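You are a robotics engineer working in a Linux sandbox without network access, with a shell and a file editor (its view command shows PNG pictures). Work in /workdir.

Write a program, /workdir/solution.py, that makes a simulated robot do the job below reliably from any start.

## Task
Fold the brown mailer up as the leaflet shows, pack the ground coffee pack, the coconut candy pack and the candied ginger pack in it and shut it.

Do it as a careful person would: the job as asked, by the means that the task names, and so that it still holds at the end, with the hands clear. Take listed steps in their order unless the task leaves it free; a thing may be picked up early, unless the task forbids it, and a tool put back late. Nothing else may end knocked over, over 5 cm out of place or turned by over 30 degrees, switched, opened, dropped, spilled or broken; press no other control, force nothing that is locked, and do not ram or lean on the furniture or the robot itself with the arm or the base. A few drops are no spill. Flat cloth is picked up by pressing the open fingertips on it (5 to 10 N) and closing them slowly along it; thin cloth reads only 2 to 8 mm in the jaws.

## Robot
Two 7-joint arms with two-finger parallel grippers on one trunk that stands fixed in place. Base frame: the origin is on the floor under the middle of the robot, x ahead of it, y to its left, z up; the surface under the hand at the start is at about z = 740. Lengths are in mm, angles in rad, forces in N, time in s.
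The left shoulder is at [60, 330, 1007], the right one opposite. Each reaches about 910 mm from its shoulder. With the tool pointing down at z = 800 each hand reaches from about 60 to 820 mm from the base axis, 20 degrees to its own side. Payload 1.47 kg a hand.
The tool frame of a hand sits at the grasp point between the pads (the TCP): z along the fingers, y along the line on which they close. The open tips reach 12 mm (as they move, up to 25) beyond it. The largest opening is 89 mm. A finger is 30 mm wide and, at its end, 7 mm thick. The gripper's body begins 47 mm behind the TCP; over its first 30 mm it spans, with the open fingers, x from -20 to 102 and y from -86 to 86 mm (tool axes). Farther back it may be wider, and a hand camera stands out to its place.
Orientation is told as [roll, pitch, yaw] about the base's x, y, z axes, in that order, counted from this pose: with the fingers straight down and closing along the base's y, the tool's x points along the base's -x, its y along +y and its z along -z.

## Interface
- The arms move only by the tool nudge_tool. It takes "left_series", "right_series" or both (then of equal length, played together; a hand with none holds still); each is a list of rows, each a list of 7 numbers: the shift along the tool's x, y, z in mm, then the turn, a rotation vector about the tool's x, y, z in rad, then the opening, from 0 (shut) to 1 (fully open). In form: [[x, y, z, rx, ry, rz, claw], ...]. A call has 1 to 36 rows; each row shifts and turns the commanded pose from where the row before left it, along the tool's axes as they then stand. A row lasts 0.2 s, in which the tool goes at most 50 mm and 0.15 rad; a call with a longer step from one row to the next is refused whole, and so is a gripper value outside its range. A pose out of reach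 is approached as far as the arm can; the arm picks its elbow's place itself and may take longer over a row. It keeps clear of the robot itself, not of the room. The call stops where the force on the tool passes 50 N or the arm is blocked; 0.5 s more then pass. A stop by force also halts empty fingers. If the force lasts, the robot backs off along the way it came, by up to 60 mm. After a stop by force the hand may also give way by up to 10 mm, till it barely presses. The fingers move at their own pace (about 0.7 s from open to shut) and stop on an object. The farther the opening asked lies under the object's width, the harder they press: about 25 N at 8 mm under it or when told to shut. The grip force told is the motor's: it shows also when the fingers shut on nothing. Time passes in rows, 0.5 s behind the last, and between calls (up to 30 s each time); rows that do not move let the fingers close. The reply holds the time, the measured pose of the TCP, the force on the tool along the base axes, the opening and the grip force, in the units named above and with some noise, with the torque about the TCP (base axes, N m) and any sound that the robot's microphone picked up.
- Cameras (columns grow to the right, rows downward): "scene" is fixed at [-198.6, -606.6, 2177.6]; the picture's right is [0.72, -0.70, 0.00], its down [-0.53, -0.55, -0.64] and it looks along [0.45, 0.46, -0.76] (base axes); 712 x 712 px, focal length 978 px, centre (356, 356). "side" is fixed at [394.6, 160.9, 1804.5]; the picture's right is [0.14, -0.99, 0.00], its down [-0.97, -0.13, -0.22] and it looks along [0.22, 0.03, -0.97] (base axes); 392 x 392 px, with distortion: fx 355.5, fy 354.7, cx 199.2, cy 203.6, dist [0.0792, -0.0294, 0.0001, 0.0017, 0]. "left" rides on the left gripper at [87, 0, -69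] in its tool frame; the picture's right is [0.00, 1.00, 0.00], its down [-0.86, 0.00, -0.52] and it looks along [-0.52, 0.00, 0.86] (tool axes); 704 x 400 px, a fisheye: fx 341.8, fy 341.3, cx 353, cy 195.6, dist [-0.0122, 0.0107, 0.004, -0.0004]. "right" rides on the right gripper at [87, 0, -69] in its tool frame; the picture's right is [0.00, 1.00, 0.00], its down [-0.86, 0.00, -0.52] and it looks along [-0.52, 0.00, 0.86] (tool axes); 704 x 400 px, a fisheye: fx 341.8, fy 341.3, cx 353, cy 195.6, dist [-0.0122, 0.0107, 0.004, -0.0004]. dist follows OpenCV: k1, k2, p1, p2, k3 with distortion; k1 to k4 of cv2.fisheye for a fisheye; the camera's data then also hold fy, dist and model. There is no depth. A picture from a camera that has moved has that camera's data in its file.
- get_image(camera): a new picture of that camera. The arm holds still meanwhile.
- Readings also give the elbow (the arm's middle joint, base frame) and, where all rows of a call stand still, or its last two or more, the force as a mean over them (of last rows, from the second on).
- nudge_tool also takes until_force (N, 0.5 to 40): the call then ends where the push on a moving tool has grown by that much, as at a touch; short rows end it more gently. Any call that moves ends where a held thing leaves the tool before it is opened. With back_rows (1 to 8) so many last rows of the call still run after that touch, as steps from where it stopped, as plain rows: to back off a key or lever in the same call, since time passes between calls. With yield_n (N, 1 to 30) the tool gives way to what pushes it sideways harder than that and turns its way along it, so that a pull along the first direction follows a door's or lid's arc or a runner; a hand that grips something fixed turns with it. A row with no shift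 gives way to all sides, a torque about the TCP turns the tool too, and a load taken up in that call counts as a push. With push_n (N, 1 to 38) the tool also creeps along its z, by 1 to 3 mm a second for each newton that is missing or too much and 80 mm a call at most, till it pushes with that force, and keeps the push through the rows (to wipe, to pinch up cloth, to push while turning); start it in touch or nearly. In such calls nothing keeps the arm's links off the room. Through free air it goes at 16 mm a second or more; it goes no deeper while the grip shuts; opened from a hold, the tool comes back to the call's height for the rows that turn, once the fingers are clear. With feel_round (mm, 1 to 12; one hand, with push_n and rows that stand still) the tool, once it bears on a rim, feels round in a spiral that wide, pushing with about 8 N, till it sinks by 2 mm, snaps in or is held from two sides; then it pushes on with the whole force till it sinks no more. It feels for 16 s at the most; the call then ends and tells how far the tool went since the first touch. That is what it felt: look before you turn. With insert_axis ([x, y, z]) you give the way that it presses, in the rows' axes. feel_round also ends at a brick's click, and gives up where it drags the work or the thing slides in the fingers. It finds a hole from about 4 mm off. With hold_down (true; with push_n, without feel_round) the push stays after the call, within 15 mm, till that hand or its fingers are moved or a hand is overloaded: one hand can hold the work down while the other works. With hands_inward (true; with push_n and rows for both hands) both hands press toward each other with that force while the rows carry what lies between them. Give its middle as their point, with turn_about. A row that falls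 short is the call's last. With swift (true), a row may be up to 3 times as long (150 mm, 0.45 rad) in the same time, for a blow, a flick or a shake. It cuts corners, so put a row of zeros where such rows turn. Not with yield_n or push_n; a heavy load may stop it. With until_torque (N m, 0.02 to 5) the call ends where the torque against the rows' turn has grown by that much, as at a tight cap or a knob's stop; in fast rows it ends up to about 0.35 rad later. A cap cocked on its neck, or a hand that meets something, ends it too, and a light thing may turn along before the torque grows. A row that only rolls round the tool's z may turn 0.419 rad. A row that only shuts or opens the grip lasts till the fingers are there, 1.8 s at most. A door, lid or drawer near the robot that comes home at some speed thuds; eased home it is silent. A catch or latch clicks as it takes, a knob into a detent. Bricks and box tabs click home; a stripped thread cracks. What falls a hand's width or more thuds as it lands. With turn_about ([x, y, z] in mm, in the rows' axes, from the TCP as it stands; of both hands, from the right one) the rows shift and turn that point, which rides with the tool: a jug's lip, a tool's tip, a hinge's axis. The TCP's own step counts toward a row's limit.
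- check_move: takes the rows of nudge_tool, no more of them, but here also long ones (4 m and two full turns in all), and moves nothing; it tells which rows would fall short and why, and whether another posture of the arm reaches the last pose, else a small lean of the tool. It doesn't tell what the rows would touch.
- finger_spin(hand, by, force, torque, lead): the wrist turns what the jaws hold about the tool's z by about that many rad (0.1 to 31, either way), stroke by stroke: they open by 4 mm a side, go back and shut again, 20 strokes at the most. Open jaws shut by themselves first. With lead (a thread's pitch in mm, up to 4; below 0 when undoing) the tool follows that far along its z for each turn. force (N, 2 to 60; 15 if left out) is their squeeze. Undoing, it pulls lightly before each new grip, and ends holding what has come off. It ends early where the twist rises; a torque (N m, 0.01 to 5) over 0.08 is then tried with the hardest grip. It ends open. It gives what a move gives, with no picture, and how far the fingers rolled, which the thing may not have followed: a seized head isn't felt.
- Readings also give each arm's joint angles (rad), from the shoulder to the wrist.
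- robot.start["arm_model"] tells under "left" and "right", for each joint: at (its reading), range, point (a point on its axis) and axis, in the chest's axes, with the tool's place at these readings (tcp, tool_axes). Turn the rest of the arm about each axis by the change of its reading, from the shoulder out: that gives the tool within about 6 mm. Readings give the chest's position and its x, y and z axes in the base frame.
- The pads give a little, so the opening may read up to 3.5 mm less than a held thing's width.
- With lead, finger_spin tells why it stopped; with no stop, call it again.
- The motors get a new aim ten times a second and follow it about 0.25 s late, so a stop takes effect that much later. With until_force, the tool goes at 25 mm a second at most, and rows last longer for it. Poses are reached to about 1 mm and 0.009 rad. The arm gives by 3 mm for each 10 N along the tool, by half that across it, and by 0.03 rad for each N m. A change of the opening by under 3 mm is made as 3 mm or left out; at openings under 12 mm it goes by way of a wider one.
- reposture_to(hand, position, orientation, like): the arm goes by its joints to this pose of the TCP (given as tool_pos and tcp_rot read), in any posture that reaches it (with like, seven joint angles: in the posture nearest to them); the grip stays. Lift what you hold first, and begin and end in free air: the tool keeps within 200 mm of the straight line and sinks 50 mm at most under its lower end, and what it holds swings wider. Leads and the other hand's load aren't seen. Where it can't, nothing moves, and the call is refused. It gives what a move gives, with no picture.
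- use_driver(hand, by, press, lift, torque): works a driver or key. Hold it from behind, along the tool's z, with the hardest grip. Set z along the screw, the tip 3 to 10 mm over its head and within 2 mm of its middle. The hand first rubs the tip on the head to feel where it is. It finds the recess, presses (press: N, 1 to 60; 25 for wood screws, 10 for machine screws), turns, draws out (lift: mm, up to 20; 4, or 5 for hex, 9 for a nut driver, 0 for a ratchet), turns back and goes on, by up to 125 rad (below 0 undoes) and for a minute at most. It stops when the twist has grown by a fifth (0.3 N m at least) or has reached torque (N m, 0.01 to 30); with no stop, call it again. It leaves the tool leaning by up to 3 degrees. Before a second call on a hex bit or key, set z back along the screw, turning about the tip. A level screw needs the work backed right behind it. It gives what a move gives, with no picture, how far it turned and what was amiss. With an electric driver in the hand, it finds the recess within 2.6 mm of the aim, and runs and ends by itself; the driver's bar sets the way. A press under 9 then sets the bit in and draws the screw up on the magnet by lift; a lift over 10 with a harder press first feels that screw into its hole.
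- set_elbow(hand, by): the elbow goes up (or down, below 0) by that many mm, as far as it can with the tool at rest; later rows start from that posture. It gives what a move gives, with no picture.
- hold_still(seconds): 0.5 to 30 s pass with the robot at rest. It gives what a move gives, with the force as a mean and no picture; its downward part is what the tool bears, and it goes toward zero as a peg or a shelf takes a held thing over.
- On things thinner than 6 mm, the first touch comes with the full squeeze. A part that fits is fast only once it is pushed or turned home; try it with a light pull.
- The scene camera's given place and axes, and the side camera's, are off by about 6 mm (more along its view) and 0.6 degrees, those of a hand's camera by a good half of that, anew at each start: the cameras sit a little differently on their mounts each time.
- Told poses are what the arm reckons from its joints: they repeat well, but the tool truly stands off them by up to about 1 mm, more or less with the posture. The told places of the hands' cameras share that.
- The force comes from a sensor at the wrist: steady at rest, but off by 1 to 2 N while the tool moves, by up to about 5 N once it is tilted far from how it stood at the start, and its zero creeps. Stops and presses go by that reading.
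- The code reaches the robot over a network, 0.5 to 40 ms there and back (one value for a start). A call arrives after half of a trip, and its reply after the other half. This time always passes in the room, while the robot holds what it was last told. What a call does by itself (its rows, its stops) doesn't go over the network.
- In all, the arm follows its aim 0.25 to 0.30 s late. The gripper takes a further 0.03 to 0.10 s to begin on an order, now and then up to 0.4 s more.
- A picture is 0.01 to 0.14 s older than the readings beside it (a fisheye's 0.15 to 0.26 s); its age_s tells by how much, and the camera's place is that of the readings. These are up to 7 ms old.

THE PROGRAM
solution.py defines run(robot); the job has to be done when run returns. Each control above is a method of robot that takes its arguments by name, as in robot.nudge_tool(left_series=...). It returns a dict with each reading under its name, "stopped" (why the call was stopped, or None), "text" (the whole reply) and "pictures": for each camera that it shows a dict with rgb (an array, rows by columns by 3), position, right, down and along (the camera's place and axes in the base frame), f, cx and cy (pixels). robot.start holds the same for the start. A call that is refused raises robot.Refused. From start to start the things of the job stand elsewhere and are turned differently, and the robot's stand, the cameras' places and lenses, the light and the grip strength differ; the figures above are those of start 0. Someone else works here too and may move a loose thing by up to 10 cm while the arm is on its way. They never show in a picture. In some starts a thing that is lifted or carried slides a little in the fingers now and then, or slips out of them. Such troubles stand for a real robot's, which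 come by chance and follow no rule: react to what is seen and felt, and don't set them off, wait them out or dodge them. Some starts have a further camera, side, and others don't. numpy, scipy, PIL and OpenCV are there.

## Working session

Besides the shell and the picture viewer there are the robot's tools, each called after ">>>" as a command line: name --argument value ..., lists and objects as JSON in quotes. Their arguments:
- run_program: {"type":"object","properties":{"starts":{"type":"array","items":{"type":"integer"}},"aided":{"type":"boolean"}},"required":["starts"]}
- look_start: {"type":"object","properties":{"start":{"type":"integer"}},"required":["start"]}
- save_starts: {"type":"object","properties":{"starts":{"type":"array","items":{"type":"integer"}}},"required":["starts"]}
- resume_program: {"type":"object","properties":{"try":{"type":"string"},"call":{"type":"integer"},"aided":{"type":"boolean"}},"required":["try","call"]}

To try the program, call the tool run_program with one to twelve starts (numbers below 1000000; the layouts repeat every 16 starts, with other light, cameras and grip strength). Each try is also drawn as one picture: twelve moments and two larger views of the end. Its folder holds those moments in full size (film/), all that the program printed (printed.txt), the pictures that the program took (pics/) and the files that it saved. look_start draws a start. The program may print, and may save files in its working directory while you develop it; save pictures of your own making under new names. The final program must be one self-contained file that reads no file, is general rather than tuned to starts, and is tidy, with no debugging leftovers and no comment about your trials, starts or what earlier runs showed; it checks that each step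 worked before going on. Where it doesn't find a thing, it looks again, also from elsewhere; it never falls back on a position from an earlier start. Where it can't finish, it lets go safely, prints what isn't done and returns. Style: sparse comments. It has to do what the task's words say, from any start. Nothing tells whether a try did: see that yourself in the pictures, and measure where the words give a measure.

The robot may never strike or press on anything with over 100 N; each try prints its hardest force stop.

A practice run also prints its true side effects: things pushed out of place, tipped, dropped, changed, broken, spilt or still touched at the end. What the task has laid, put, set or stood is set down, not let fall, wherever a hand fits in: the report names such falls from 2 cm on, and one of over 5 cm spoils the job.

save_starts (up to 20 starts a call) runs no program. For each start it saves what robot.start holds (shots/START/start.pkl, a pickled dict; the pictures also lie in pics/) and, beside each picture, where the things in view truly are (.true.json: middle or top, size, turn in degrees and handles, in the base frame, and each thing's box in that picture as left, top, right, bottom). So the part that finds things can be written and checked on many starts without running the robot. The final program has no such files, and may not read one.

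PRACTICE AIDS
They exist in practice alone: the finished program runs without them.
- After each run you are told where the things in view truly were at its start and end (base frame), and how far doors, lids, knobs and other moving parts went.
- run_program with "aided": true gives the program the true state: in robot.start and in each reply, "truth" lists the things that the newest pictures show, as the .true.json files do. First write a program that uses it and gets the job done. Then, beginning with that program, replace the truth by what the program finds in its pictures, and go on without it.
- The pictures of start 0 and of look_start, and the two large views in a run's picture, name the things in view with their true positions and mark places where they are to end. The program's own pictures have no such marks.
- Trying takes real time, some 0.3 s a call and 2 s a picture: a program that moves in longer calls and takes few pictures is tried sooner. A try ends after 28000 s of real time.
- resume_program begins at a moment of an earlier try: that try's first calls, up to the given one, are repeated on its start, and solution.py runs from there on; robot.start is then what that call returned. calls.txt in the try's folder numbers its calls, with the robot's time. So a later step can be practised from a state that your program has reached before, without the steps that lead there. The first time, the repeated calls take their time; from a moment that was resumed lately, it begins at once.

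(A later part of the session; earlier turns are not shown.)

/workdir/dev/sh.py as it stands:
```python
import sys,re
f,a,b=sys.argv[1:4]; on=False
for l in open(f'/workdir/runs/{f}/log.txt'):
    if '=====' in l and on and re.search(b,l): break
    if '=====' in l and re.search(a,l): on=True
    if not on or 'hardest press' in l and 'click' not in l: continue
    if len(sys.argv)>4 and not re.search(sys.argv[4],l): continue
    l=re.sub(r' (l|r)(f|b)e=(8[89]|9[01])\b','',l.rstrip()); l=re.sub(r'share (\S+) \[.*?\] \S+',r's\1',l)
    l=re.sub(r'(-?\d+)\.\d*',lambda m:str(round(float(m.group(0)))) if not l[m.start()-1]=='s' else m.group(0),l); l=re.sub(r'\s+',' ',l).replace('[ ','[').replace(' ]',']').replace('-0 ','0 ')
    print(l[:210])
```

>>> run_program --starts '[1,4,6,8,11,13]' --aided true

```text
start 1: the program ran to its end; ended at 697 s after 453 calls; force stops 0; side effects: none; picture: runs/051_start1/film.png
truly, at the start (base frame, mm): brown mailer middle [334.0, -13.0, 741.0], turned -78.0 degrees; ground coffee pack middle [422.0, 334.0, 751.0], turned 89.0 degrees; brown mailer inside top [338.0, -12.0, 743.0], turned -78.0 degrees; coconut candy pack middle [641.0, -224.0, 751.0], turned 40.0 degrees; candied ginger pack middle [380.0, -297.0, 751.0], turned -35.0 degrees; brown mailer left lid wing middle [463.0, 128.0, 741.0], turned to 0.0 degrees (shut 90.0, open 0.0); brown mailer left back ear middle [384.0, 123.0, 741.0], turned to 0.0 degrees (shut 90.0, open 0.0); brown mailer tuck flap middle [557.0, 34.0, 741.0], turned to -0.0 degrees (shut 90.0, open 0.0); brown mailer lid middle [485.0, 19.0, 741.0], turned to -0.0 degrees (shut 90.0, open 0.0); brown mailer left wall top middle [301.0, 144.0, 741.0], turned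 to 0.0 degrees (shut 90.0, open 0.0); brown mailer left inner wall middle [295.0, 172.0, 741.0], turned to 0.0 degrees (shut 90.0, open 0.0); brown mailer left outer wall middle [307.0, 114.0, 741.0], turned to -0.0 degrees (shut 90.0, open 0.0); brown mailer back wall middle [411.0, 3.0, 741.0], turned to -0.0 degrees (shut 90.0, open 0.0); leaflet middle [768.0, 57.0, 873.0], turned -89.0 degrees; brown mailer right inner wall middle [373.0, -198.0, 741.0], turned to 0.0 degrees (shut 90.0, open 0.0); brown mailer right wall top middle [367.0, -169.0, 741.0], turned to 0.0 degrees (shut 90.0, open 0.0)
truly, at the end (base frame, mm): brown mailer middle [273.0, 16.0, 741.0], turned -78.0 degrees; ground coffee pack middle [422.0, 334.0, 751.0], turned 89.0 degrees; brown mailer inside top [277.0, 17.0, 743.0], turned -78.0 degrees; coconut candy pack middle [299.0, -419.0, 751.0], turned 40.0 degrees; candied ginger pack middle [399.0, -420.0, 751.0], turned -34.0 degrees; brown mailer tuck flap middle [346.0, 32.0, 916.0], turned to 0.0 degrees (shut 90.0, open 0.0); brown mailer right lid wing middle [360.0, -79.0, 844.0], turned to 1.3 degrees (shut 90.0, open 0.0); brown mailer lid middle [337.0, 30.0, 843.0], turned to 0.6 degrees (shut 90.0, open 0.0); brown mailer left lid wing middle [313.0, 139.0, 844.0], turned to 0.1 degrees (shut 90.0, open 0.0); brown mailer right front ear middle [262.0, -89.0, 769.0], turned to 88.4 degrees (shut 90.0, open 0.0); brown mailer right back ear middle [326.0, -76.0, 770.0], turned to 86.6 degrees (shut 90.0, open 0.0); brown mailer front wall middle [219.0, 5.0, 768.0], turned to 82.8 degrees (shut 90.0, open 0.0); brown mailer right outer wall middle [300.0, -111.0, 742.0], turned to 0.5 degrees (shut 90.0, open 0.0);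 brown mailer back wall middle [327.0, 28.0, 768.0], turned to 81.8 degrees (shut 90.0, open 0.0); brown mailer left inner wall middle [233.0, 201.0, 742.0], turned to 0.1 degrees (shut 90.0, open 0.0); brown mailer right wall top middle [306.0, -140.0, 742.0], turned to -0.1 degrees (shut 90.0, open 0.0)
truly, parts that move: brown mailer left lid wing turns from 90 (shut) to 0 (open) degrees: 0 at the start, 0 to 0.1 on the way, 0.1 at the end; brown mailer left back ear turns from 90 (shut) to 0 (open) degrees: 0 at the start, -8.6 to 157.2 on the way, 88.3 at the end; brown mailer tuck flap turns from 90 (shut) to 0 (open) degrees: -0 at the start, -0 to -0 on the way, 0 at the end; brown mailer lid turns from 90 (shut) to 0 (open) degrees: -0 at the start, -0 to 6.5 on the way, 0.6 at the end; brown mailer left wall top turns from 90 (shut) to 0 (open) degrees: 0 at the start, -0.2 to 0 on the way, -0.1 at the end; brown mailer left inner wall turns from 90 (shut) to 0 (open) degrees: 0 at the start, 0 to 0.2 on the way, 0.1 at the end; brown mailer left outer wall turns from 90 (shut) to 0 (open) degrees: -0 at the start, -0.2 to 2.2 on the way, 0 at the end; brown mailer back wall turns from 90 (shut) to 0 (open) degrees: -0 at the start, -0 to 140.2 on the way, 81.8 at the end
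Trying to fold the front wall: right hand out of reach, approached as far as the arm can: row 1 (row 1: the arm would meet the robot's body; short by 7.0 mm and 0.0 rad)
Trying to fold the front wall: right hand out of reach, approached as far as the arm can: row 1 (row 1: the arm would meet the robot's body; short by 10.0 mm and 0.0 rad)
Trying to fold the left side: left hand out of reach, approached as far as the arm can: row 4 (row 4: joint 2, 4 at its end (1 is at the shoulder); short by 24.0 mm and 0.07 rad)
Trying to fold the left side: left hand out of reach, approached as far as the arm can: row 4 (row 4: joint 2, 4 at its end (1 is at the shoulder); short by 26.0 mm and 0.087 rad)
Trying to fold the left side: left hand out of reach, approached as far as the arm can: row 4 (row 4: joint 2, 4 at its end (1 is at the shoulder); short by 27.0 mm and 0.087 rad)
Not done: fold the left side, fold the right side, set the mailer straight, put the coffee pack in, put the coconut pack in, put the ginger pack in, fold the left wing, fold the right wing, crease the tuck flap, shut the lid

start 4: the program ran to its end; ended at 744 s after 484 calls; force stops 1, the hardest at 52 N; side effects: none; picture: runs/051_start4/film.png
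truly, at the start (base frame, mm): brown mailer middle [544.0, 13.0, 741.0], turned -63.0 degrees; ground coffee pack middle [581.0, 308.0, 751.0], turned 102.0 degrees; brown mailer inside top [548.0, 14.0, 743.0], turned -63.0 degrees; coconut candy pack middle [591.0, -294.0, 751.0], turned -63.0 degrees; candied ginger pack middle [718.0, -229.0, 751.0], turned -77.0 degrees; brown mailer left inner wall middle [460.0, 182.0, 741.0], turned to 0.0 degrees (shut 90.0, open 0.0); brown mailer left wall top middle [473.0, 156.0, 741.0], turned to 0.0 degrees (shut 90.0, open 0.0); brown mailer left outer wall middle [486.0, 129.0, 741.0], turned to -0.0 degrees (shut 90.0, open 0.0); brown mailer left back ear middle [558.0, 156.0, 741.0], turned to 0.0 degrees (shut 90.0, open 0.0); brown mailer left front ear middle [421.0, 88.0, 741.0], turned to -0.0 degrees (shut 90.0, open 0.0); brown mailer right front ear middle [530.0, -131.0, 741.0], turned to -0.0 degrees (shut 90.0, open 0.0); brown mailer left lid wing middle [633.0, 181.0, 741.0], turned to 0.0 degrees (shut 90.0, open 0.0); brown mailer right inner wall middle [629.0, -156.0, 741.0], turned to 0.0 degrees (shut 90.0, open 0.0); brown mailer right wall top middle [616.0, -130.0, 741.0], turned to 0.0 degrees (shut 90.0, open 0.0); brown mailer right outer wall middle [602.0, -104.0, 741.0], turned to -0.0 degrees (shut 90.0, open 0.0); brown mailer front wall middle [475.0, -22.0, 741.0], turned to 0.0 degrees (shut 90.0, open 0.0)
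truly, at the end (base frame, mm): brown mailer middle [476.0, 17.0, 741.0], turned -79.0 degrees; ground coffee pack middle [497.0, 420.0, 751.0], turned 102.0 degrees; brown mailer inside top [480.0, 17.0, 743.0], turned -79.0 degrees; coconut candy pack middle [494.0, -422.0, 751.0], turned -63.0 degrees; candied ginger pack middle [600.0, -421.0, 751.0], turned -78.0 degrees; brown mailer tuck flap middle [553.0, 32.0, 915.0], turned to -0.0 degrees (shut 90.0, open 0.0); brown mailer right lid wing middle [564.0, -79.0, 844.0], turned to 1.3 degrees (shut 90.0, open 0.0); brown mailer left lid wing middle [521.0, 139.0, 844.0], turned to 0.1 degrees (shut 90.0, open 0.0); brown mailer lid middle [542.0, 30.0, 843.0], turned to 0.6 degrees (shut 90.0, open 0.0); brown mailer left inner wall middle [454.0, 125.0, 798.0], turned to 65.0 degrees (shut 90.0, open 0.0); brown mailer left wall top middle [450.0, 149.0, 787.0], turned to 43.9 degrees (shut 90.0, open 0.0); brown mailer right front ear middle [464.0, -88.0, 769.0], turned to 88.8 degrees (shut 90.0, open 0.0); brown mailer left front ear middle [424.0, 109.0, 769.0], turned to 87.8 degrees (shut 90.0, open 0.0); brown mailer right back ear middle [529.0, -76.0, 770.0], turned to 86.3 degrees (shut 90.0, open 0.0); brown mailer left back ear middle [489.0, 122.0, 770.0], turned to 86.9 degrees (shut 90.0, open 0.0); brown mailer left outer wall middle [453.0, 134.0, 763.0], turned to 52.2 degrees (shut 90.0, open 0.0)
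truly, parts that move: brown mailer left inner wall turns from 90 (shut) to 0 (open) degrees: 0 at the start, 0 to 123.4 on the way, 65 at the end; brown mailer left wall top turns from 90 (shut) to 0 (open) degrees: 0 at the start, -0.2 to 81.2 on the way, 43.9 at the end; brown mailer left outer wall turns from 90 (shut) to 0 (open) degrees: -0 at the start, -0.2 to 90.6 on the way, 52.2 at the end; brown mailer left back ear turns from 90 (shut) to 0 (open) degrees: 0 at the start, -6.4 to 154.7 on the way, 86.9 at the end; brown mailer left front ear turns from 90 (shut) to 0 (open) degrees: -0 at the start, -9.8 to 158.1 on the way, 87.8 at the end; brown mailer right front ear turns from 90 (shut) to 0 (open) degrees: -0 at the start, -9.8 to 160 on the way, 88.8 at the end; brown mailer left lid wing turns from 90 (shut) to 0 (open) degrees: 0 at the start, 0 to 0.1 on the way, 0.1 at the end; brown mailer right inner wall turns from 90 (shut) to 0 (open) degrees: 0 at the start, 0 to 0 on the way, -0 at the end
Trying to fold the left side: the tab did not click
Trying to fold the left side: the tab did not click
Trying to fold the left side: stopped in row 7 (left hand): the force on the tool passed its limit at 52 N (the readings are from after the stop); the commanded pose is now the measured one
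Not done: fold the left side, fold the right side, set the mailer straight, put the coffee pack in, put the coconut pack in, put the ginger pack in, fold the left wing, fold the right wing, crease the tuck flap, shut the lid

start 6: the program ran to its end; ended at 1156 s after 756 calls; force stops 0; side effects: none; picture: runs/051_start6/film.png
truly, at the start (base frame, mm): brown mailer middle [685.0, -60.0, 741.0], turned 104.0 degrees; ground coffee pack middle [687.0, 341.0, 751.0], turned 26.0 degrees; brown mailer inside top [682.0, -61.0, 743.0], turned 104.0 degrees; coconut candy pack middle [880.0, -351.0, 751.0], turned -165.0 degrees; candied ginger pack middle [668.0, -361.0, 751.0], turned -4.0 degrees; brown mailer right lid wing middle [508.0, 10.0, 741.0], turned to 0.0 degrees (shut 90.0, open 0.0); brown mailer right back ear middle [582.0, 40.0, 741.0], turned to 0.0 degrees (shut 90.0, open 0.0); brown mailer right inner wall middle [640.0, 123.0, 741.0], turned to 0.0 degrees (shut 90.0, open 0.0); brown mailer right wall top middle [647.0, 95.0, 741.0], turned to 0.0 degrees (shut 90.0, open 0.0); brown mailer tuck flap middle [465.0, -115.0, 741.0], turned to -0.0 degrees (shut 90.0, open 0.0); brown mailer right outer wall middle [654.0, 66.0, 741.0], turned to -0.0 degrees (shut 90.0, open 0.0); brown mailer lid middle [535.0, -98.0, 741.0], turned to -0.0 degrees (shut 90.0, open 0.0); brown mailer left lid wing middle [562.0, -206.0, 741.0], turned to 0.0 degrees (shut 90.0, open 0.0); brown mailer back wall middle [610.0, -79.0, 741.0], turned to -0.0 degrees (shut 90.0, open 0.0); brown mailer right front ear middle [730.0, 77.0, 741.0], turned to -0.0 degrees (shut 90.0, open 0.0); brown mailer left back ear middle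 [640.0, -198.0, 741.0], turned to 0.0 degrees (shut 90.0, open 0.0)
truly, at the end (base frame, mm): brown mailer middle [596.0, -11.0, 741.0], turned -92.0 degrees; ground coffee pack middle [605.0, 46.0, 754.0], turned -92.0 degrees; brown mailer inside top [600.0, -12.0, 743.0], turned -92.0 degrees; coconut candy pack middle [601.0, -66.0, 754.0], turned -92.0 degrees; candied ginger pack middle [602.0, -12.0, 754.0], turned 87.0 degrees; brown mailer right wall top middle [593.0, -112.0, 794.0], turned to 93.2 degrees (shut 90.0, open 0.0); brown mailer left wall top middle [600.0, 89.0, 795.0], turned to 84.7 degrees (shut 90.0, open 0.0); brown mailer right front ear middle [563.0, -110.0, 767.0], turned to 89.4 degrees (shut 90.0, open 0.0); brown mailer left front ear middle [571.0, 90.0, 767.0], turned to 89.4 degrees (shut 90.0, open 0.0); brown mailer right lid wing middle [593.0, -101.0, 775.0], turned to 98.5 degrees (shut 90.0, open 0.0); brown mailer right outer wall middle [592.0, -115.0, 768.0], turned to 89.5 degrees (shut 90.0, open 0.0); brown mailer right inner wall middle [593.0, -108.0, 768.0], turned to 86.1 degrees (shut 90.0, open 0.0); brown mailer left lid wing middle [600.0, 81.0, 775.0], turned to 88.7 degrees (shut 90.0, open 0.0); brown mailer left outer wall middle [600.0, 92.0, 768.0], turned to 89.5 degrees (shut 90.0, open 0.0); brown mailer left inner wall middle [600.0, 85.0, 769.0], turned to 94.5 degrees (shut 90.0, open 0.0); brown mailer right back ear middle [621.0, -113.0, 766.0], turned to 89.4 degrees (shut 90.0, open 0.0)
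truly, parts that move: brown mailer right lid wing turns from 90 (shut) to 0 (open) degrees: 0 at the start, 0 to 172 on the way, 98.5 at the end; brown mailer right back ear turns from 90 (shut) to 0 (open) degrees: 0 at the start, -1.3 to 154.1 on the way, 89.4 at the end; brown mailer right inner wall turns from 90 (shut) to 0 (open) degrees: 0 at the start, 0 to 111 on the way, 86.1 at the end; brown mailer right wall top turns from 90 (shut) to 0 (open) degrees: 0 at the start, 0 to 99.1 on the way, 93.2 at the end; brown mailer tuck flap turns from 90 (shut) to 0 (open) degrees: -0 at the start, -0 to 115.7 on the way, 89.8 at the end; brown mailer right outer wall turns from 90 (shut) to 0 (open) degrees: -0 at the start, -0 to 90.5 on the way, 89.5 at the end; brown mailer lid turns from 90 (shut) to 0 (open) degrees: -0 at the start, -8 to 89.8 on the way, 89.8 at the end; brown mailer left lid wing turns from 90 (shut) to 0 (open) degrees: 0 at the start, 0 to 172 on the way, 88.7 at the end
Trying to put the ginger pack in: the ginger pack slipped
Trying to shut the lid: nothing bears under the fingers
The mailer is packed and shut.

start 8: the program ran to its end; ended at 724 s after 477 calls; force stops 1, the hardest at 56 N; side effects: none; picture: runs/051_start8/film.png
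truly, at the start (base frame, mm): brown mailer middle [604.0, -128.0, 741.0], turned -128.0 degrees; ground coffee pack middle [624.0, 220.0, 751.0], turned -49.0 degrees; brown mailer inside top [607.0, -131.0, 743.0], turned -128.0 degrees; coconut candy pack middle [612.0, -358.0, 751.0], turned 166.0 degrees; candied ginger pack middle [644.0, -491.0, 751.0], turned -43.0 degrees; brown mailer front wall middle [543.0, -81.0, 741.0], turned to 0.0 degrees (shut 90.0, open 0.0); brown mailer left front ear middle [618.0, 15.0, 741.0], turned to -0.0 degrees (shut 90.0, open 0.0); brown mailer right front ear middle [469.0, -178.0, 741.0], turned to -0.0 degrees (shut 90.0, open 0.0); brown mailer left outer wall middle [684.0, -25.0, 741.0], turned to -0.0 degrees (shut 90.0, open 0.0); brown mailer left wall top middle [702.0, -2.0, 741.0], turned to 0.0 degrees (shut 90.0, open 0.0); brown mailer right inner wall middle [489.0, -278.0, 741.0], turned to 0.0 degrees (shut 90.0, open 0.0); brown mailer left inner wall middle [720.0, 21.0, 741.0], turned to 0.0 degrees (shut 90.0, open 0.0); brown mailer right wall top middle [506.0, -255.0, 741.0], turned to 0.0 degrees (shut 90.0, open 0.0); brown mailer right outer wall middle [525.0, -231.0, 741.0], turned to -0.0 degrees (shut 90.0, open 0.0); brown mailer back wall middle [666.0, -176.0, 741.0], turned to -0.0 degrees (shut 90.0, open 0.0); brown mailer left back ear middle [739.0, -78.0, 741.0], turned to 0.0 degrees (shut 90.0, open 0.0)
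truly, at the end (base frame, mm): brown mailer middle [479.0, 15.0, 741.0], turned -79.0 degrees; ground coffee pack middle [503.0, 421.0, 751.0], turned -49.0 degrees; brown mailer inside top [483.0, 16.0, 743.0], turned -79.0 degrees; coconut candy pack middle [502.0, -460.0, 751.0], turned 166.0 degrees; candied ginger pack middle [644.0, -491.0, 751.0], turned -43.0 degrees; brown mailer tuck flap middle [555.0, 31.0, 915.0], turned to 0.0 degrees (shut 90.0, open 0.0); brown mailer right lid wing middle [566.0, -80.0, 844.0], turned to 1.3 degrees (shut 90.0, open 0.0); brown mailer left lid wing middle [523.0, 137.0, 844.0], turned to 0.1 degrees (shut 90.0, open 0.0); brown mailer left inner wall middle [457.0, 126.0, 804.0], turned to 37.1 degrees (shut 90.0, open 0.0); brown mailer lid middle [545.0, 29.0, 843.0], turned to 0.5 degrees (shut 90.0, open 0.0); brown mailer left wall top middle [452.0, 147.0, 787.0], turned to 56.3 degrees (shut 90.0, open 0.0); brown mailer left front ear middle [427.0, 108.0, 769.0], turned to 87.2 degrees (shut 90.0, open 0.0); brown mailer right front ear middle [467.0, -89.0, 769.0], turned to 88.7 degrees (shut 90.0, open 0.0); brown mailer right back ear middle [532.0, -77.0, 770.0], turned to 86.1 degrees (shut 90.0, open 0.0); brown mailer left back ear middle [492.0, 122.0, 770.0], turned to 85.5 degrees (shut 90.0, open 0.0); brown mailer left outer wall middle [455.0, 133.0, 763.0], turned to 52.1 degrees (shut 90.0, open 0.0)
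truly, parts that move: brown mailer front wall turns from 90 (shut) to 0 (open) degrees: 0 at the start, 0 to 140 on the way, 82.6 at the end; brown mailer left front ear turns from 90 (shut) to 0 (open) degrees: -0 at the start, -11.1 to 157.2 on the way, 87.2 at the end; brown mailer right front ear turns from 90 (shut) to 0 (open) degrees: -0 at the start, -11.1 to 160 on the way, 88.7 at the end; brown mailer left outer wall turns from 90 (shut) to 0 (open) degrees: -0 at the start, -0.1 to 90.6 on the way, 52.1 at the end; brown mailer left wall top turns from 90 (shut) to 0 (open) degrees: 0 at the start, -0.2 to 104.2 on the way, 56.3 at the end; brown mailer right inner wall turns from 90 (shut) to 0 (open) degrees: 0 at the start, 0 to 0.1 on the way, 0.1 at the end; brown mailer left inner wall turns from 90 (shut) to 0 (open) degrees: 0 at the start, 0 to 127.3 on the way, 37.1 at the end; brown mailer right wall top turns from 90 (shut) to 0 (open) degrees: 0 at the start, 0 to 0.1 on the way, 0.1 at the end
Trying to fold the left side: the tab did not click
Trying to fold the left side: the tab did not click
Trying to fold the left side: stopped in row 8 (left hand): the force on the tool passed its limit at 56 N (the readings are from after the stop); the commanded pose is now the measured one
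Not done: fold the left side, fold the right side, set the mailer straight, put the coffee pack in, put the coconut pack in, put the ginger pack in, fold the left wing, fold the right wing, crease the tuck flap, shut the lid

start 11: the program ran to its end; ended at 605 s after 384 calls; force stops 0; side effects: none; picture: runs/051_start11/film.png
truly, at the start (base frame, mm): brown mailer middle [552.0, 119.0, 741.0], turned -135.0 degrees; ground coffee pack middle [494.0, 332.0, 751.0], turned -118.0 degrees; brown mailer inside top [555.0, 116.0, 743.0], turned -135.0 degrees; coconut candy pack middle [538.0, -194.0, 751.0], turned 68.0 degrees; candied ginger pack middle [682.0, -264.0, 751.0], turned 18.0 degrees; brown mailer front wall middle [496.0, 173.0, 741.0], turned to 0.0 degrees (shut 90.0, open 0.0); brown mailer right front ear middle [411.0, 85.0, 741.0], turned to -0.0 degrees (shut 90.0, open 0.0); brown mailer left front ear middle [583.0, 260.0, 741.0], turned to -0.0 degrees (shut 90.0, open 0.0); brown mailer right outer wall middle [461.0, 26.0, 741.0], turned to -0.0 degrees (shut 90.0, open 0.0); brown mailer right wall top middle [440.0, 5.0, 741.0], turned to 0.0 degrees (shut 90.0, open 0.0); brown mailer right inner wall middle [419.0, -16.0, 741.0], turned to 0.0 degrees (shut 90.0, open 0.0); brown mailer left outer wall middle [643.0, 212.0, 741.0], turned to -0.0 degrees (shut 90.0, open 0.0); brown mailer back wall middle [608.0, 64.0, 741.0], turned to -0.0 degrees (shut 90.0, open 0.0); brown mailer right back ear middle [521.0, -22.0, 741.0], turned to 0.0 degrees (shut 90.0, open 0.0); brown mailer left wall top middle [664.0, 233.0, 741.0], turned to -0.0 degrees (shut 90.0, open 0.0); brown mailer left inner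 wall middle [684.0, 254.0, 741.0], turned to 0.0 degrees (shut 90.0, open 0.0)
truly, at the end (base frame, mm): brown mailer middle [442.0, 19.0, 741.0], turned -89.0 degrees; ground coffee pack middle [453.0, 419.0, 751.0], turned -117.0 degrees; brown mailer inside top [446.0, 19.0, 743.0], turned -89.0 degrees; coconut candy pack middle [450.0, -420.0, 751.0], turned 68.0 degrees; candied ginger pack middle [678.0, -317.0, 751.0], turned 17.0 degrees; brown mailer tuck flap middle [549.0, 22.0, 908.0], turned to -0.0 degrees (shut 90.0, open 0.0); brown mailer left lid wing middle [524.0, 132.0, 840.0], turned to 0.1 degrees (shut 90.0, open 0.0); brown mailer right lid wing middle [528.0, -90.0, 840.0], turned to 1.3 degrees (shut 90.0, open 0.0); brown mailer lid middle [526.0, 21.0, 839.0], turned to 0.5 degrees (shut 90.0, open 0.0); brown mailer left front ear middle [383.0, 140.0, 766.0], turned to -0.9 degrees (shut 90.0, open 0.0); brown mailer right front ear middle [389.0, -104.0, 766.0], turned to -0.9 degrees (shut 90.0, open 0.0); brown mailer front wall middle [386.0, 18.0, 767.0], turned to 81.1 degrees (shut 90.0, open 0.0); brown mailer left back ear middle [478.0, 119.0, 772.0], turned to 91.4 degrees (shut 90.0, open 0.0); brown mailer left wall top middle [438.0, 179.0, 742.0], turned to -0.1 degrees (shut 90.0, open 0.0); brown mailer left outer wall middle [439.0, 149.0, 742.0], turned to 0.0 degrees (shut 90.0, open 0.0); brown mailer left inner wall middle [437.0, 208.0, 742.0], turned to 0.1 degrees (shut 90.0, open 0.0)
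truly, parts that move: brown mailer front wall turns from 90 (shut) to 0 (open) degrees: 0 at the start, 0 to 138 on the way, 81.1 at the end; brown mailer right front ear turns from 90 (shut) to 0 (open) degrees: -0 at the start, -6.9 to -0 on the way, -0.9 at the end; brown mailer left front ear turns from 90 (shut) to 0 (open) degrees: -0 at the start, -6.9 to -0 on the way, -0.9 at the end; brown mailer right outer wall turns from 90 (shut) to 0 (open) degrees: -0 at the start, -0 to 2.1 on the way, 0.3 at the end; brown mailer right wall top turns from 90 (shut) to 0 (open) degrees: 0 at the start, -0.1 to 0 on the way, -0.1 at the end; brown mailer right inner wall turns from 90 (shut) to 0 (open) degrees: 0 at the start, 0 to 0.1 on the way, 0.1 at the end; brown mailer left outer wall turns from 90 (shut) to 0 (open) degrees: -0 at the start, -0 to 2.2 on the way, 0 at the end; brown mailer back wall turns from 90 (shut) to 0 (open) degrees: -0 at the start, -0 to 140.7 on the way, 71.2 at the end
Trying to set the ginger pack aside: the ginger pack slipped
Trying to fold the left ears: left hand out of reach, approached as far as the arm can: row 2 (row 2: joint 1, 5 at its end (1 is at the shoulder); short by 20.0 mm and 0.087 rad)
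Trying to fold the left ears: left hand out of reach, approached as far as the arm can: row 2 (row 2: joint 1, 5 at its end (1 is at the shoulder); short by 20.0 mm and 0.087 rad)
Trying to fold the left ears: left hand out of reach, approached as far as the arm can: row 2 (row 2: joint 1, 5 at its end (1 is at the shoulder); short by 20.0 mm and 0.087 rad)
Not done: fold the left ears, fold the right ears, fold the left side, fold the right side, set the mailer straight, put the coffee pack in, put the coconut pack in, put the ginger pack in, fold the left wing, fold the right wing, crease the tuck flap, shut the lid

start 13: the program ran to its end; ended at 1055 s after 668 calls; force stops 0; side effects: none; picture: runs/051_start13/film.png
truly, at the start (base frame, mm): brown mailer middle [582.0, 19.0, 741.0], turned -101.0 degrees; ground coffee pack middle [569.0, 350.0, 751.0], turned 164.0 degrees; brown mailer inside top [586.0, 18.0, 743.0], turned -101.0 degrees; coconut candy pack middle [636.0, -279.0, 751.0], turned -58.0 degrees; candied ginger pack middle [728.0, -189.0, 751.0], turned 103.0 degrees; brown mailer right front ear middle [483.0, -86.0, 741.0], turned to -0.0 degrees (shut 90.0, open 0.0); brown mailer right inner wall middle [545.0, -166.0, 741.0], turned to 0.0 degrees (shut 90.0, open 0.0); brown mailer right wall top middle [551.0, -138.0, 741.0], turned to 0.0 degrees (shut 90.0, open 0.0); brown mailer right outer wall middle [557.0, -109.0, 741.0], turned to -0.0 degrees (shut 90.0, open 0.0); brown mailer left front ear middle [531.0, 154.0, 741.0], turned to -0.0 degrees (shut 90.0, open 0.0); brown mailer front wall middle [506.0, 34.0, 741.0], turned to 0.0 degrees (shut 90.0, open 0.0); brown mailer right back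 ear middle [633.0, -116.0, 741.0], turned to 0.0 degrees (shut 90.0, open 0.0); brown mailer left outer wall middle [607.0, 146.0, 741.0], turned to -0.0 degrees (shut 90.0, open 0.0); brown mailer left wall top middle [613.0, 176.0, 741.0], turned to -0.0 degrees (shut 90.0, open 0.0); brown mailer left inner wall middle [619.0, 204.0, 741.0], turned to 0.0 degrees (shut 90.0, open 0.0); brown mailer right lid wing middle [712.0, -121.0, 741.0], turned to 0.0 degrees (shut 90.0, open 0.0)
truly, at the end (base frame, mm): brown mailer middle [498.0, -2.0, 741.0], turned -92.0 degrees; ground coffee pack middle [506.0, 54.0, 754.0], turned 87.0 degrees; brown mailer inside top [502.0, -3.0, 743.0], turned -92.0 degrees; coconut candy pack middle [503.0, -60.0, 754.0], turned 88.0 degrees; candied ginger pack middle [504.0, -4.0, 754.0], turned -92.0 degrees; brown mailer right wall top middle [494.0, -103.0, 794.0], turned to 93.8 degrees (shut 90.0, open 0.0); brown mailer left wall top middle [502.0, 98.0, 795.0], turned to 87.8 degrees (shut 90.0, open 0.0); brown mailer right front ear middle [464.0, -101.0, 767.0], turned to 89.4 degrees (shut 90.0, open 0.0); brown mailer left front ear middle [472.0, 99.0, 767.0], turned to 89.4 degrees (shut 90.0, open 0.0); brown mailer right lid wing middle [494.0, -95.0, 775.0], turned to 88.7 degrees (shut 90.0, open 0.0); brown mailer right outer wall middle [494.0, -106.0, 768.0], turned to 89.5 degrees (shut 90.0, open 0.0); brown mailer left lid wing middle [501.0, 90.0, 775.0], turned to 88.7 degrees (shut 90.0, open 0.0); brown mailer right inner wall middle [494.0, -99.0, 768.0], turned to 85.4 degrees (shut 90.0, open 0.0); brown mailer left outer wall middle [502.0, 101.0, 768.0], turned to 89.5 degrees (shut 90.0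, open 0.0); brown mailer left inner wall middle [502.0, 94.0, 769.0], turned to 91.4 degrees (shut 90.0, open 0.0); brown mailer right back ear middle [522.0, -104.0, 766.0], turned to 89.4 degrees (shut 90.0, open 0.0)
truly, parts that move: brown mailer right front ear turns from 90 (shut) to 0 (open) degrees: -0 at the start, -5.4 to 160.2 on the way, 89.4 at the end; brown mailer right inner wall turns from 90 (shut) to 0 (open) degrees: 0 at the start, 0 to 110.4 on the way, 85.4 at the end; brown mailer right wall top turns from 90 (shut) to 0 (open) degrees: 0 at the start, 0 to 98.6 on the way, 93.8 at the end; brown mailer right outer wall turns from 90 (shut) to 0 (open) degrees: -0 at the start, -0 to 90.5 on the way, 89.5 at the end; brown mailer left front ear turns from 90 (shut) to 0 (open) degrees: -0 at the start, -5.4 to 157.8 on the way, 89.4 at the end; brown mailer front wall turns from 90 (shut) to 0 (open) degrees: 0 at the start, 0 to 137.3 on the way, 89.1 at the end; brown mailer right back ear turns from 90 (shut) to 0 (open) degrees: 0 at the start, -1 to 150.3 on the way, 89.4 at the end; brown mailer left outer wall turns from 90 (shut) to 0 (open) degrees: -0 at the start, -0 to 90.5 on the way, 89.5 at the end
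Trying to put the coffee pack in: the coffee pack slipped
The mailer is packed and shut.
```

```bash
cd /workdir; python3 dev/sh.py 051_start4 "left side" "xxx" | cut -c1-190; echo; python3 dev/sh.py 051_start13 "left side" "straight" | cut -c1-190
```

```text
[308] ===== fold the left side t=526 edge 427 clicks 0
[310] pinch:932 t=530 r:[100 4 25] F[-1 0 0] w40
[326] look26 mailer x1 s0.89 f=90 b=84 ERR [0 0] 0 TRUE f=93 b=82 tilt 0
[327] carry:944 t=548 r:[99 5 14] F[0 -2 11] w3
[331] look27 mailer x1 s0.78 f=90 b=84 ERR [0 0] 0 TRUE f=93 b=82 tilt 0
[333] curl_side:1060 t=554 l:[-240 -35 -30] F[1 0 1] w0 r:[98 4 14] F[0 -2 11] w3
[334] curl_side:1061 t=562 l:[-109 -4 96] F[0 0 1] w0 r:[98 4 14] F[0 0 10] w3
[336] curl_side:1062 t=571 l:[-76 -3 60] F[-4 -2 11] w0 r:[99 4 14] F[0 0 10] w3
[337] curl_side:1063 t=575 l:[-89 -4 63] F[1 0 2] w60 r:[99 4 13] F[0 0 11] w3
[338] curl_side:1065 t=578 l:[-90 -3 31] F[1 0 3] w38 r:[99 4 14] F[0 0 11] w3
[339] stop: stopped in row 6 (left hand): the held thing left the tool; the commanded pose is now the
[340] roll_side:1036 t=581 l:[-88 -3 18] F[-1 0 1] w34 r:[100 4 14] F[1 1 -1] w3
[341] roll_side:1037 t=582 l:[-96 -2 18] F[-2 0 1] w17 r:[99 4 14] F[2 0 0] w3
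[342] roll_side:1038 t=584 l:[-99 -2 24] F[-2 0 3] w10 r:[99 4 14] F[3 1 0] w4
[343] roll_side:1039 t=586 l:[-102 -2 19] F[-3 0 7] w16 r:[99 4 14] F[2 0 0] w3
[351] press:528 t=596 l:[-99 0 64] F[0 0 1] w0 r:[99 4 14] F[-1 0 1] w3
[361] TROUBLE the tab did not click ['roll_side:1050']
[364] truth [474 18] -78 f=93 b=82 lbe=87 lo=52 lt=44 li=61 [('cof', -388, 106, 11, 0), ('coc', 434, -71, 11, 15), ('gin', 455, 32, 11, 0)]
[378] look28 mailer x2 s0.88 f=90 b=83 lo=55 lt=39 li=65 ERR [1 3] -1 TRUE lbe=87 lo=52 lt=44 li=61 rbe=86 tilt 0
[380] pinch:932 t=626 r:[100 3 24] F[0 0 0] w40
[396] look29 mailer x1 s0.88 f=90 b=90 lo=50 lt=49 li=58 ERR [1 -2] 0 TRUE f=93 b=90 tilt 0
[397] carry:944 t=643 r:[97 3 14] F[3 0 13] w3
[401] look30 mailer x1 s0.89 f=90 b=90 lo=50 lt=47 li=58 ERR [2 -3] 0 TRUE f=93 b=90 tilt 0
[403] roll_side:1031 t=649 l:[-110 -3 42] F[0 0 1] w64 r:[96 2 14] F[3 0 12] w3
[404] roll_side:1032 t=653 l:[-85 -3 48] F[-1 0 0] w54 r:[96 2 14] F[4 0 11] w3
[405] stop: stopped in row 12 (left hand): the held thing left the tool; the commanded pose is now the
[406] roll_side:1036 t=658 l:[-90 -3 17] F[-3 0 2] w32 r:[97 2 14] F[2 0 0] w3
[407] stop: stopped in row 4 (left hand): the held thing left the tool; the commanded pose is now the
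[408] roll_side:1037 t=660 l:[-96 -2 18] F[-2 0 0] w17 r:[98 2 14] F[2 0 0] w3
[409] roll_side:1038 t=662 l:[-100 -3 23] F[-3 0 2] w10 r:[98 2 14] F[3 0 -1] w4
[410] roll_side:1039 t=664 l:[-102 -1 20] F[-4 -1 6] w15 r:[99 2 14] F[4 2 -1] w3
[418] press:528 t=674 l:[-99 0 64] F[1 0 1] w0 r:[98 2 14] F[-1 -1 0] w3
[429] TROUBLE the tab did not click ['roll_side:1050']
[432] truth [475 18] -79 f=93 b=90 lbe=87 lo=41 lt=28 li=71 [('cof', -390, 98, 11, 1), ('coc', 435, -65, 11, 16), ('gin', 454, 38, 11, 1)]
[446] look31 mailer x2 s0.86 f=90 b=83 lo=44 lt=37 li=59 ERR [1 2] 0 TRUE lbe=87 lo=42 lt=28 li=71 rbe=86 tilt 0
[448] pinch:932 t=704 r:[100 3 24] F[-1 0 0] w40
[464] look32 mailer x1 s0.87 f=90 b=90 lo=39 lt=43 li=59 ERR [1 -1] 0 TRUE f=93 b=90 tilt 0
[465] carry:944 t=722 r:[97 4 14] F[2 0 10] w3
[469] look33 mailer x1 s0.87 f=90 b=90 lo=39 lt=43 li=59 ERR [1 -2] 0 TRUE f=93 b=90 tilt 0
[471] roll_side:1031 t=728 l:[-112 -3 43] F[-3 -1 4] w65 r:[96 4 14] F[2 1 10] w3
[472] roll_side:1032 t=732 l:[-84 0 57] F[-4 0 19] w41 r:[100 4 14] F[6 1 10] w3
[473] stop: stopped in row 7 (left hand): the force on the tool passed its limit at 52 N (the readings
[473] TROUBLE stopped in row 7 (left hand): the force on the tool passed its limit at 52 N (the readings are from after the stop); the commanded pose is now the measured one ['roll_side:1036
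[476] truth [477 15] -79 f=93 b=90 lo=64 lt=60 li=58 [('cof', -393, 99, 10, 1), ('coc', 431, -69, 10, 16), ('gin', 451, 35, 10, 1)]

[274] ===== fold the left side t=494 edge 433 clicks 0
[276] pinch:932 t=499 r:[100 4 25] F[0 0 0] w40
[291] look24 mailer x1 s0.90 f=90 b=85 ERR [1 -2] 0 TRUE f=93 b=84 tilt 0
[292] carry:944 t=516 r:[87 8 13] F[2 -3 14] w3
[296] look25 mailer x1 s0.84 f=90 b=85 ERR [0 -2] 0 TRUE f=93 b=84 tilt 0
[298] curl_side:1060 t=522 l:[-239 -35 -30] F[0 -1 0] w0 r:[97 4 13] F[2 -4 15] w3
[299] curl_side:1061 t=530 l:[-109 -4 96] F[0 -1 0] w0 r:[97 5 12] F[2 -2 14] w3
[301] curl_side:1062 t=539 l:[-77 -2 60] F[-4 -3 10] w0 r:[97 5 12] F[1 -1 12] w3
[302] curl_side:1063 t=544 l:[-90 -2 63] F[0 0 1] w60 r:[97 6 12] F[1 -2 13] w3
[303] curl_side:1065 t=547 l:[-92 -2 31] F[-1 0 2] w39 r:[97 6 13] F[1 -2 13] w3
[304] stop: stopped in row 6 (left hand): the held thing left the tool; the commanded pose is now the
[305] roll_side:1036 t=550 l:[-89 -1 18] F[-3 0 3] w33 r:[99 5 13] F[2 0 0] w3
[306] roll_side:1037 t=551 l:[-96 -2 18] F[-3 -1 0] w19 r:[99 6 13] F[2 0 1] w3
[307] roll_side:1038 t=553 l:[-100 -1 24] F[-4 0 2] w10 r:[99 5 13] F[4 -1 1] w3
[308] roll_side:1039 t=555 l:[-103 0 19] F[-5 0 5] w16 r:[99 5 13] F[4 -1 2] w3
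[312] note: ['heard: click']
[316] press:528 t=565 l:[-98 0 64] F[0 -1 0] w0 r:[98 5 13] F[0 0 1] w3
[331] look26 mailer x2 s0.83 f=90 b=89 lo=88 lt=90 li=90 ERR [1 1] 0 TRUE lo=90 lt=92 li=88 rbe=84 tilt 0
[331] bend left outer 90 want 90 true 90 age 0
[334] truth [479 19] -78 f=93 b=84 lo=90 lt=92 li=88 rbe=84 [('cof', -305, 156, 11, 62), ('coc', 432, -65, 11, 21), ('gin', 456, 33, 11, 1)]
[334] ===== fold the right side t=580 edge 433 clicks 1
[336] pinch:932 t=585 l:[-99 -15 34] F[0 -1 0] w28
[345] look27 mailer x1 s0.90 f=90 b=89 lo=89 lt=90 li=90 ERR [0 1] 0 TRUE f=91 b=88 lo=90 lt=92 li=89 tilt 0
[346] carry:944 t=595 l:[-77 23 34] F[-1 -2 5] w10
[350] look28 mailer x1 s0.84 f=90 b=89 lo=88 lt=90 li=90 ERR [1 1] 0 TRUE f=91 b=88 lo=90 lt=92 li=89 tilt 0
[352] curl_side:1060 t=602 l:[-100 -14 34] F[0 -2 3] w10 r:[239 -35 -30] F[-1 0 0] w0
[353] curl_side:1061 t=609 l:[-100 -14 34] F[-2 -2 4] w10 r:[110 -3 96] F[0 0 0] w0
[355] curl_side:1062 t=618 l:[-100 -14 34] F[-2 -1 3] w10 r:[78 -3 57] F[0 -1 3] w0
[356] curl_side:1063 t=623 l:[-99 -14 34] F[-1 -2 3] w10 r:[90 -3 64] F[0 -1 1] w60
[357] curl_side:1065 t=627 l:[-98 -14 34] F[1 -1 3] w10 r:[90 -3 29] F[0 -1 2] w38
[358] stop: stopped in row 7 (right hand): the held thing left the tool; the commanded pose is now the
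[359] roll_side:1036 t=630 l:[-100 -15 34] F[0 -1 0] w10 r:[89 -2 17] F[0 -1 0] w33
[360] roll_side:1037 t=631 l:[-100 -15 34] F[-1 -2 0] w10 r:[95 -3 18] F[1 0 1] w22
[361] roll_side:1038 t=633 l:[-101 -14 34] F[-3 -2 0] w10 r:[100 -3 23] F[2 1 3] w10
[362] note: ['heard: click']
[362] roll_side:1039 t=635 l:[-101 -14 34] F[-3 -1 0] w10 r:[102 -2 19] F[4 -1 7] w16
[370] press:528 t=645 l:[-100 -14 34] F[0 -1 0] w10 r:[98 0 64] F[0 0 0] w0
[386] look29 mailer x2 s0.85 f=90 b=90 lo=87 lt=90 li=90 ro=87 rt=90 ri=90 ERR [1 0] 0 TRUE lo=90 lt=91 ro=90 rt=94 ri=85 tilt 0
[386] bend right outer 90 want 90 true 90 age 0
[389] truth [479 0] -102 f=91 b=88 lo=90 lt=91 li=88 ro=90 rt=94 ri=85 [('cof', -361, 16, 11, 86), ('coc', 403, 110, 11, 45), ('gin', 385, 211, 11, 25)]
```

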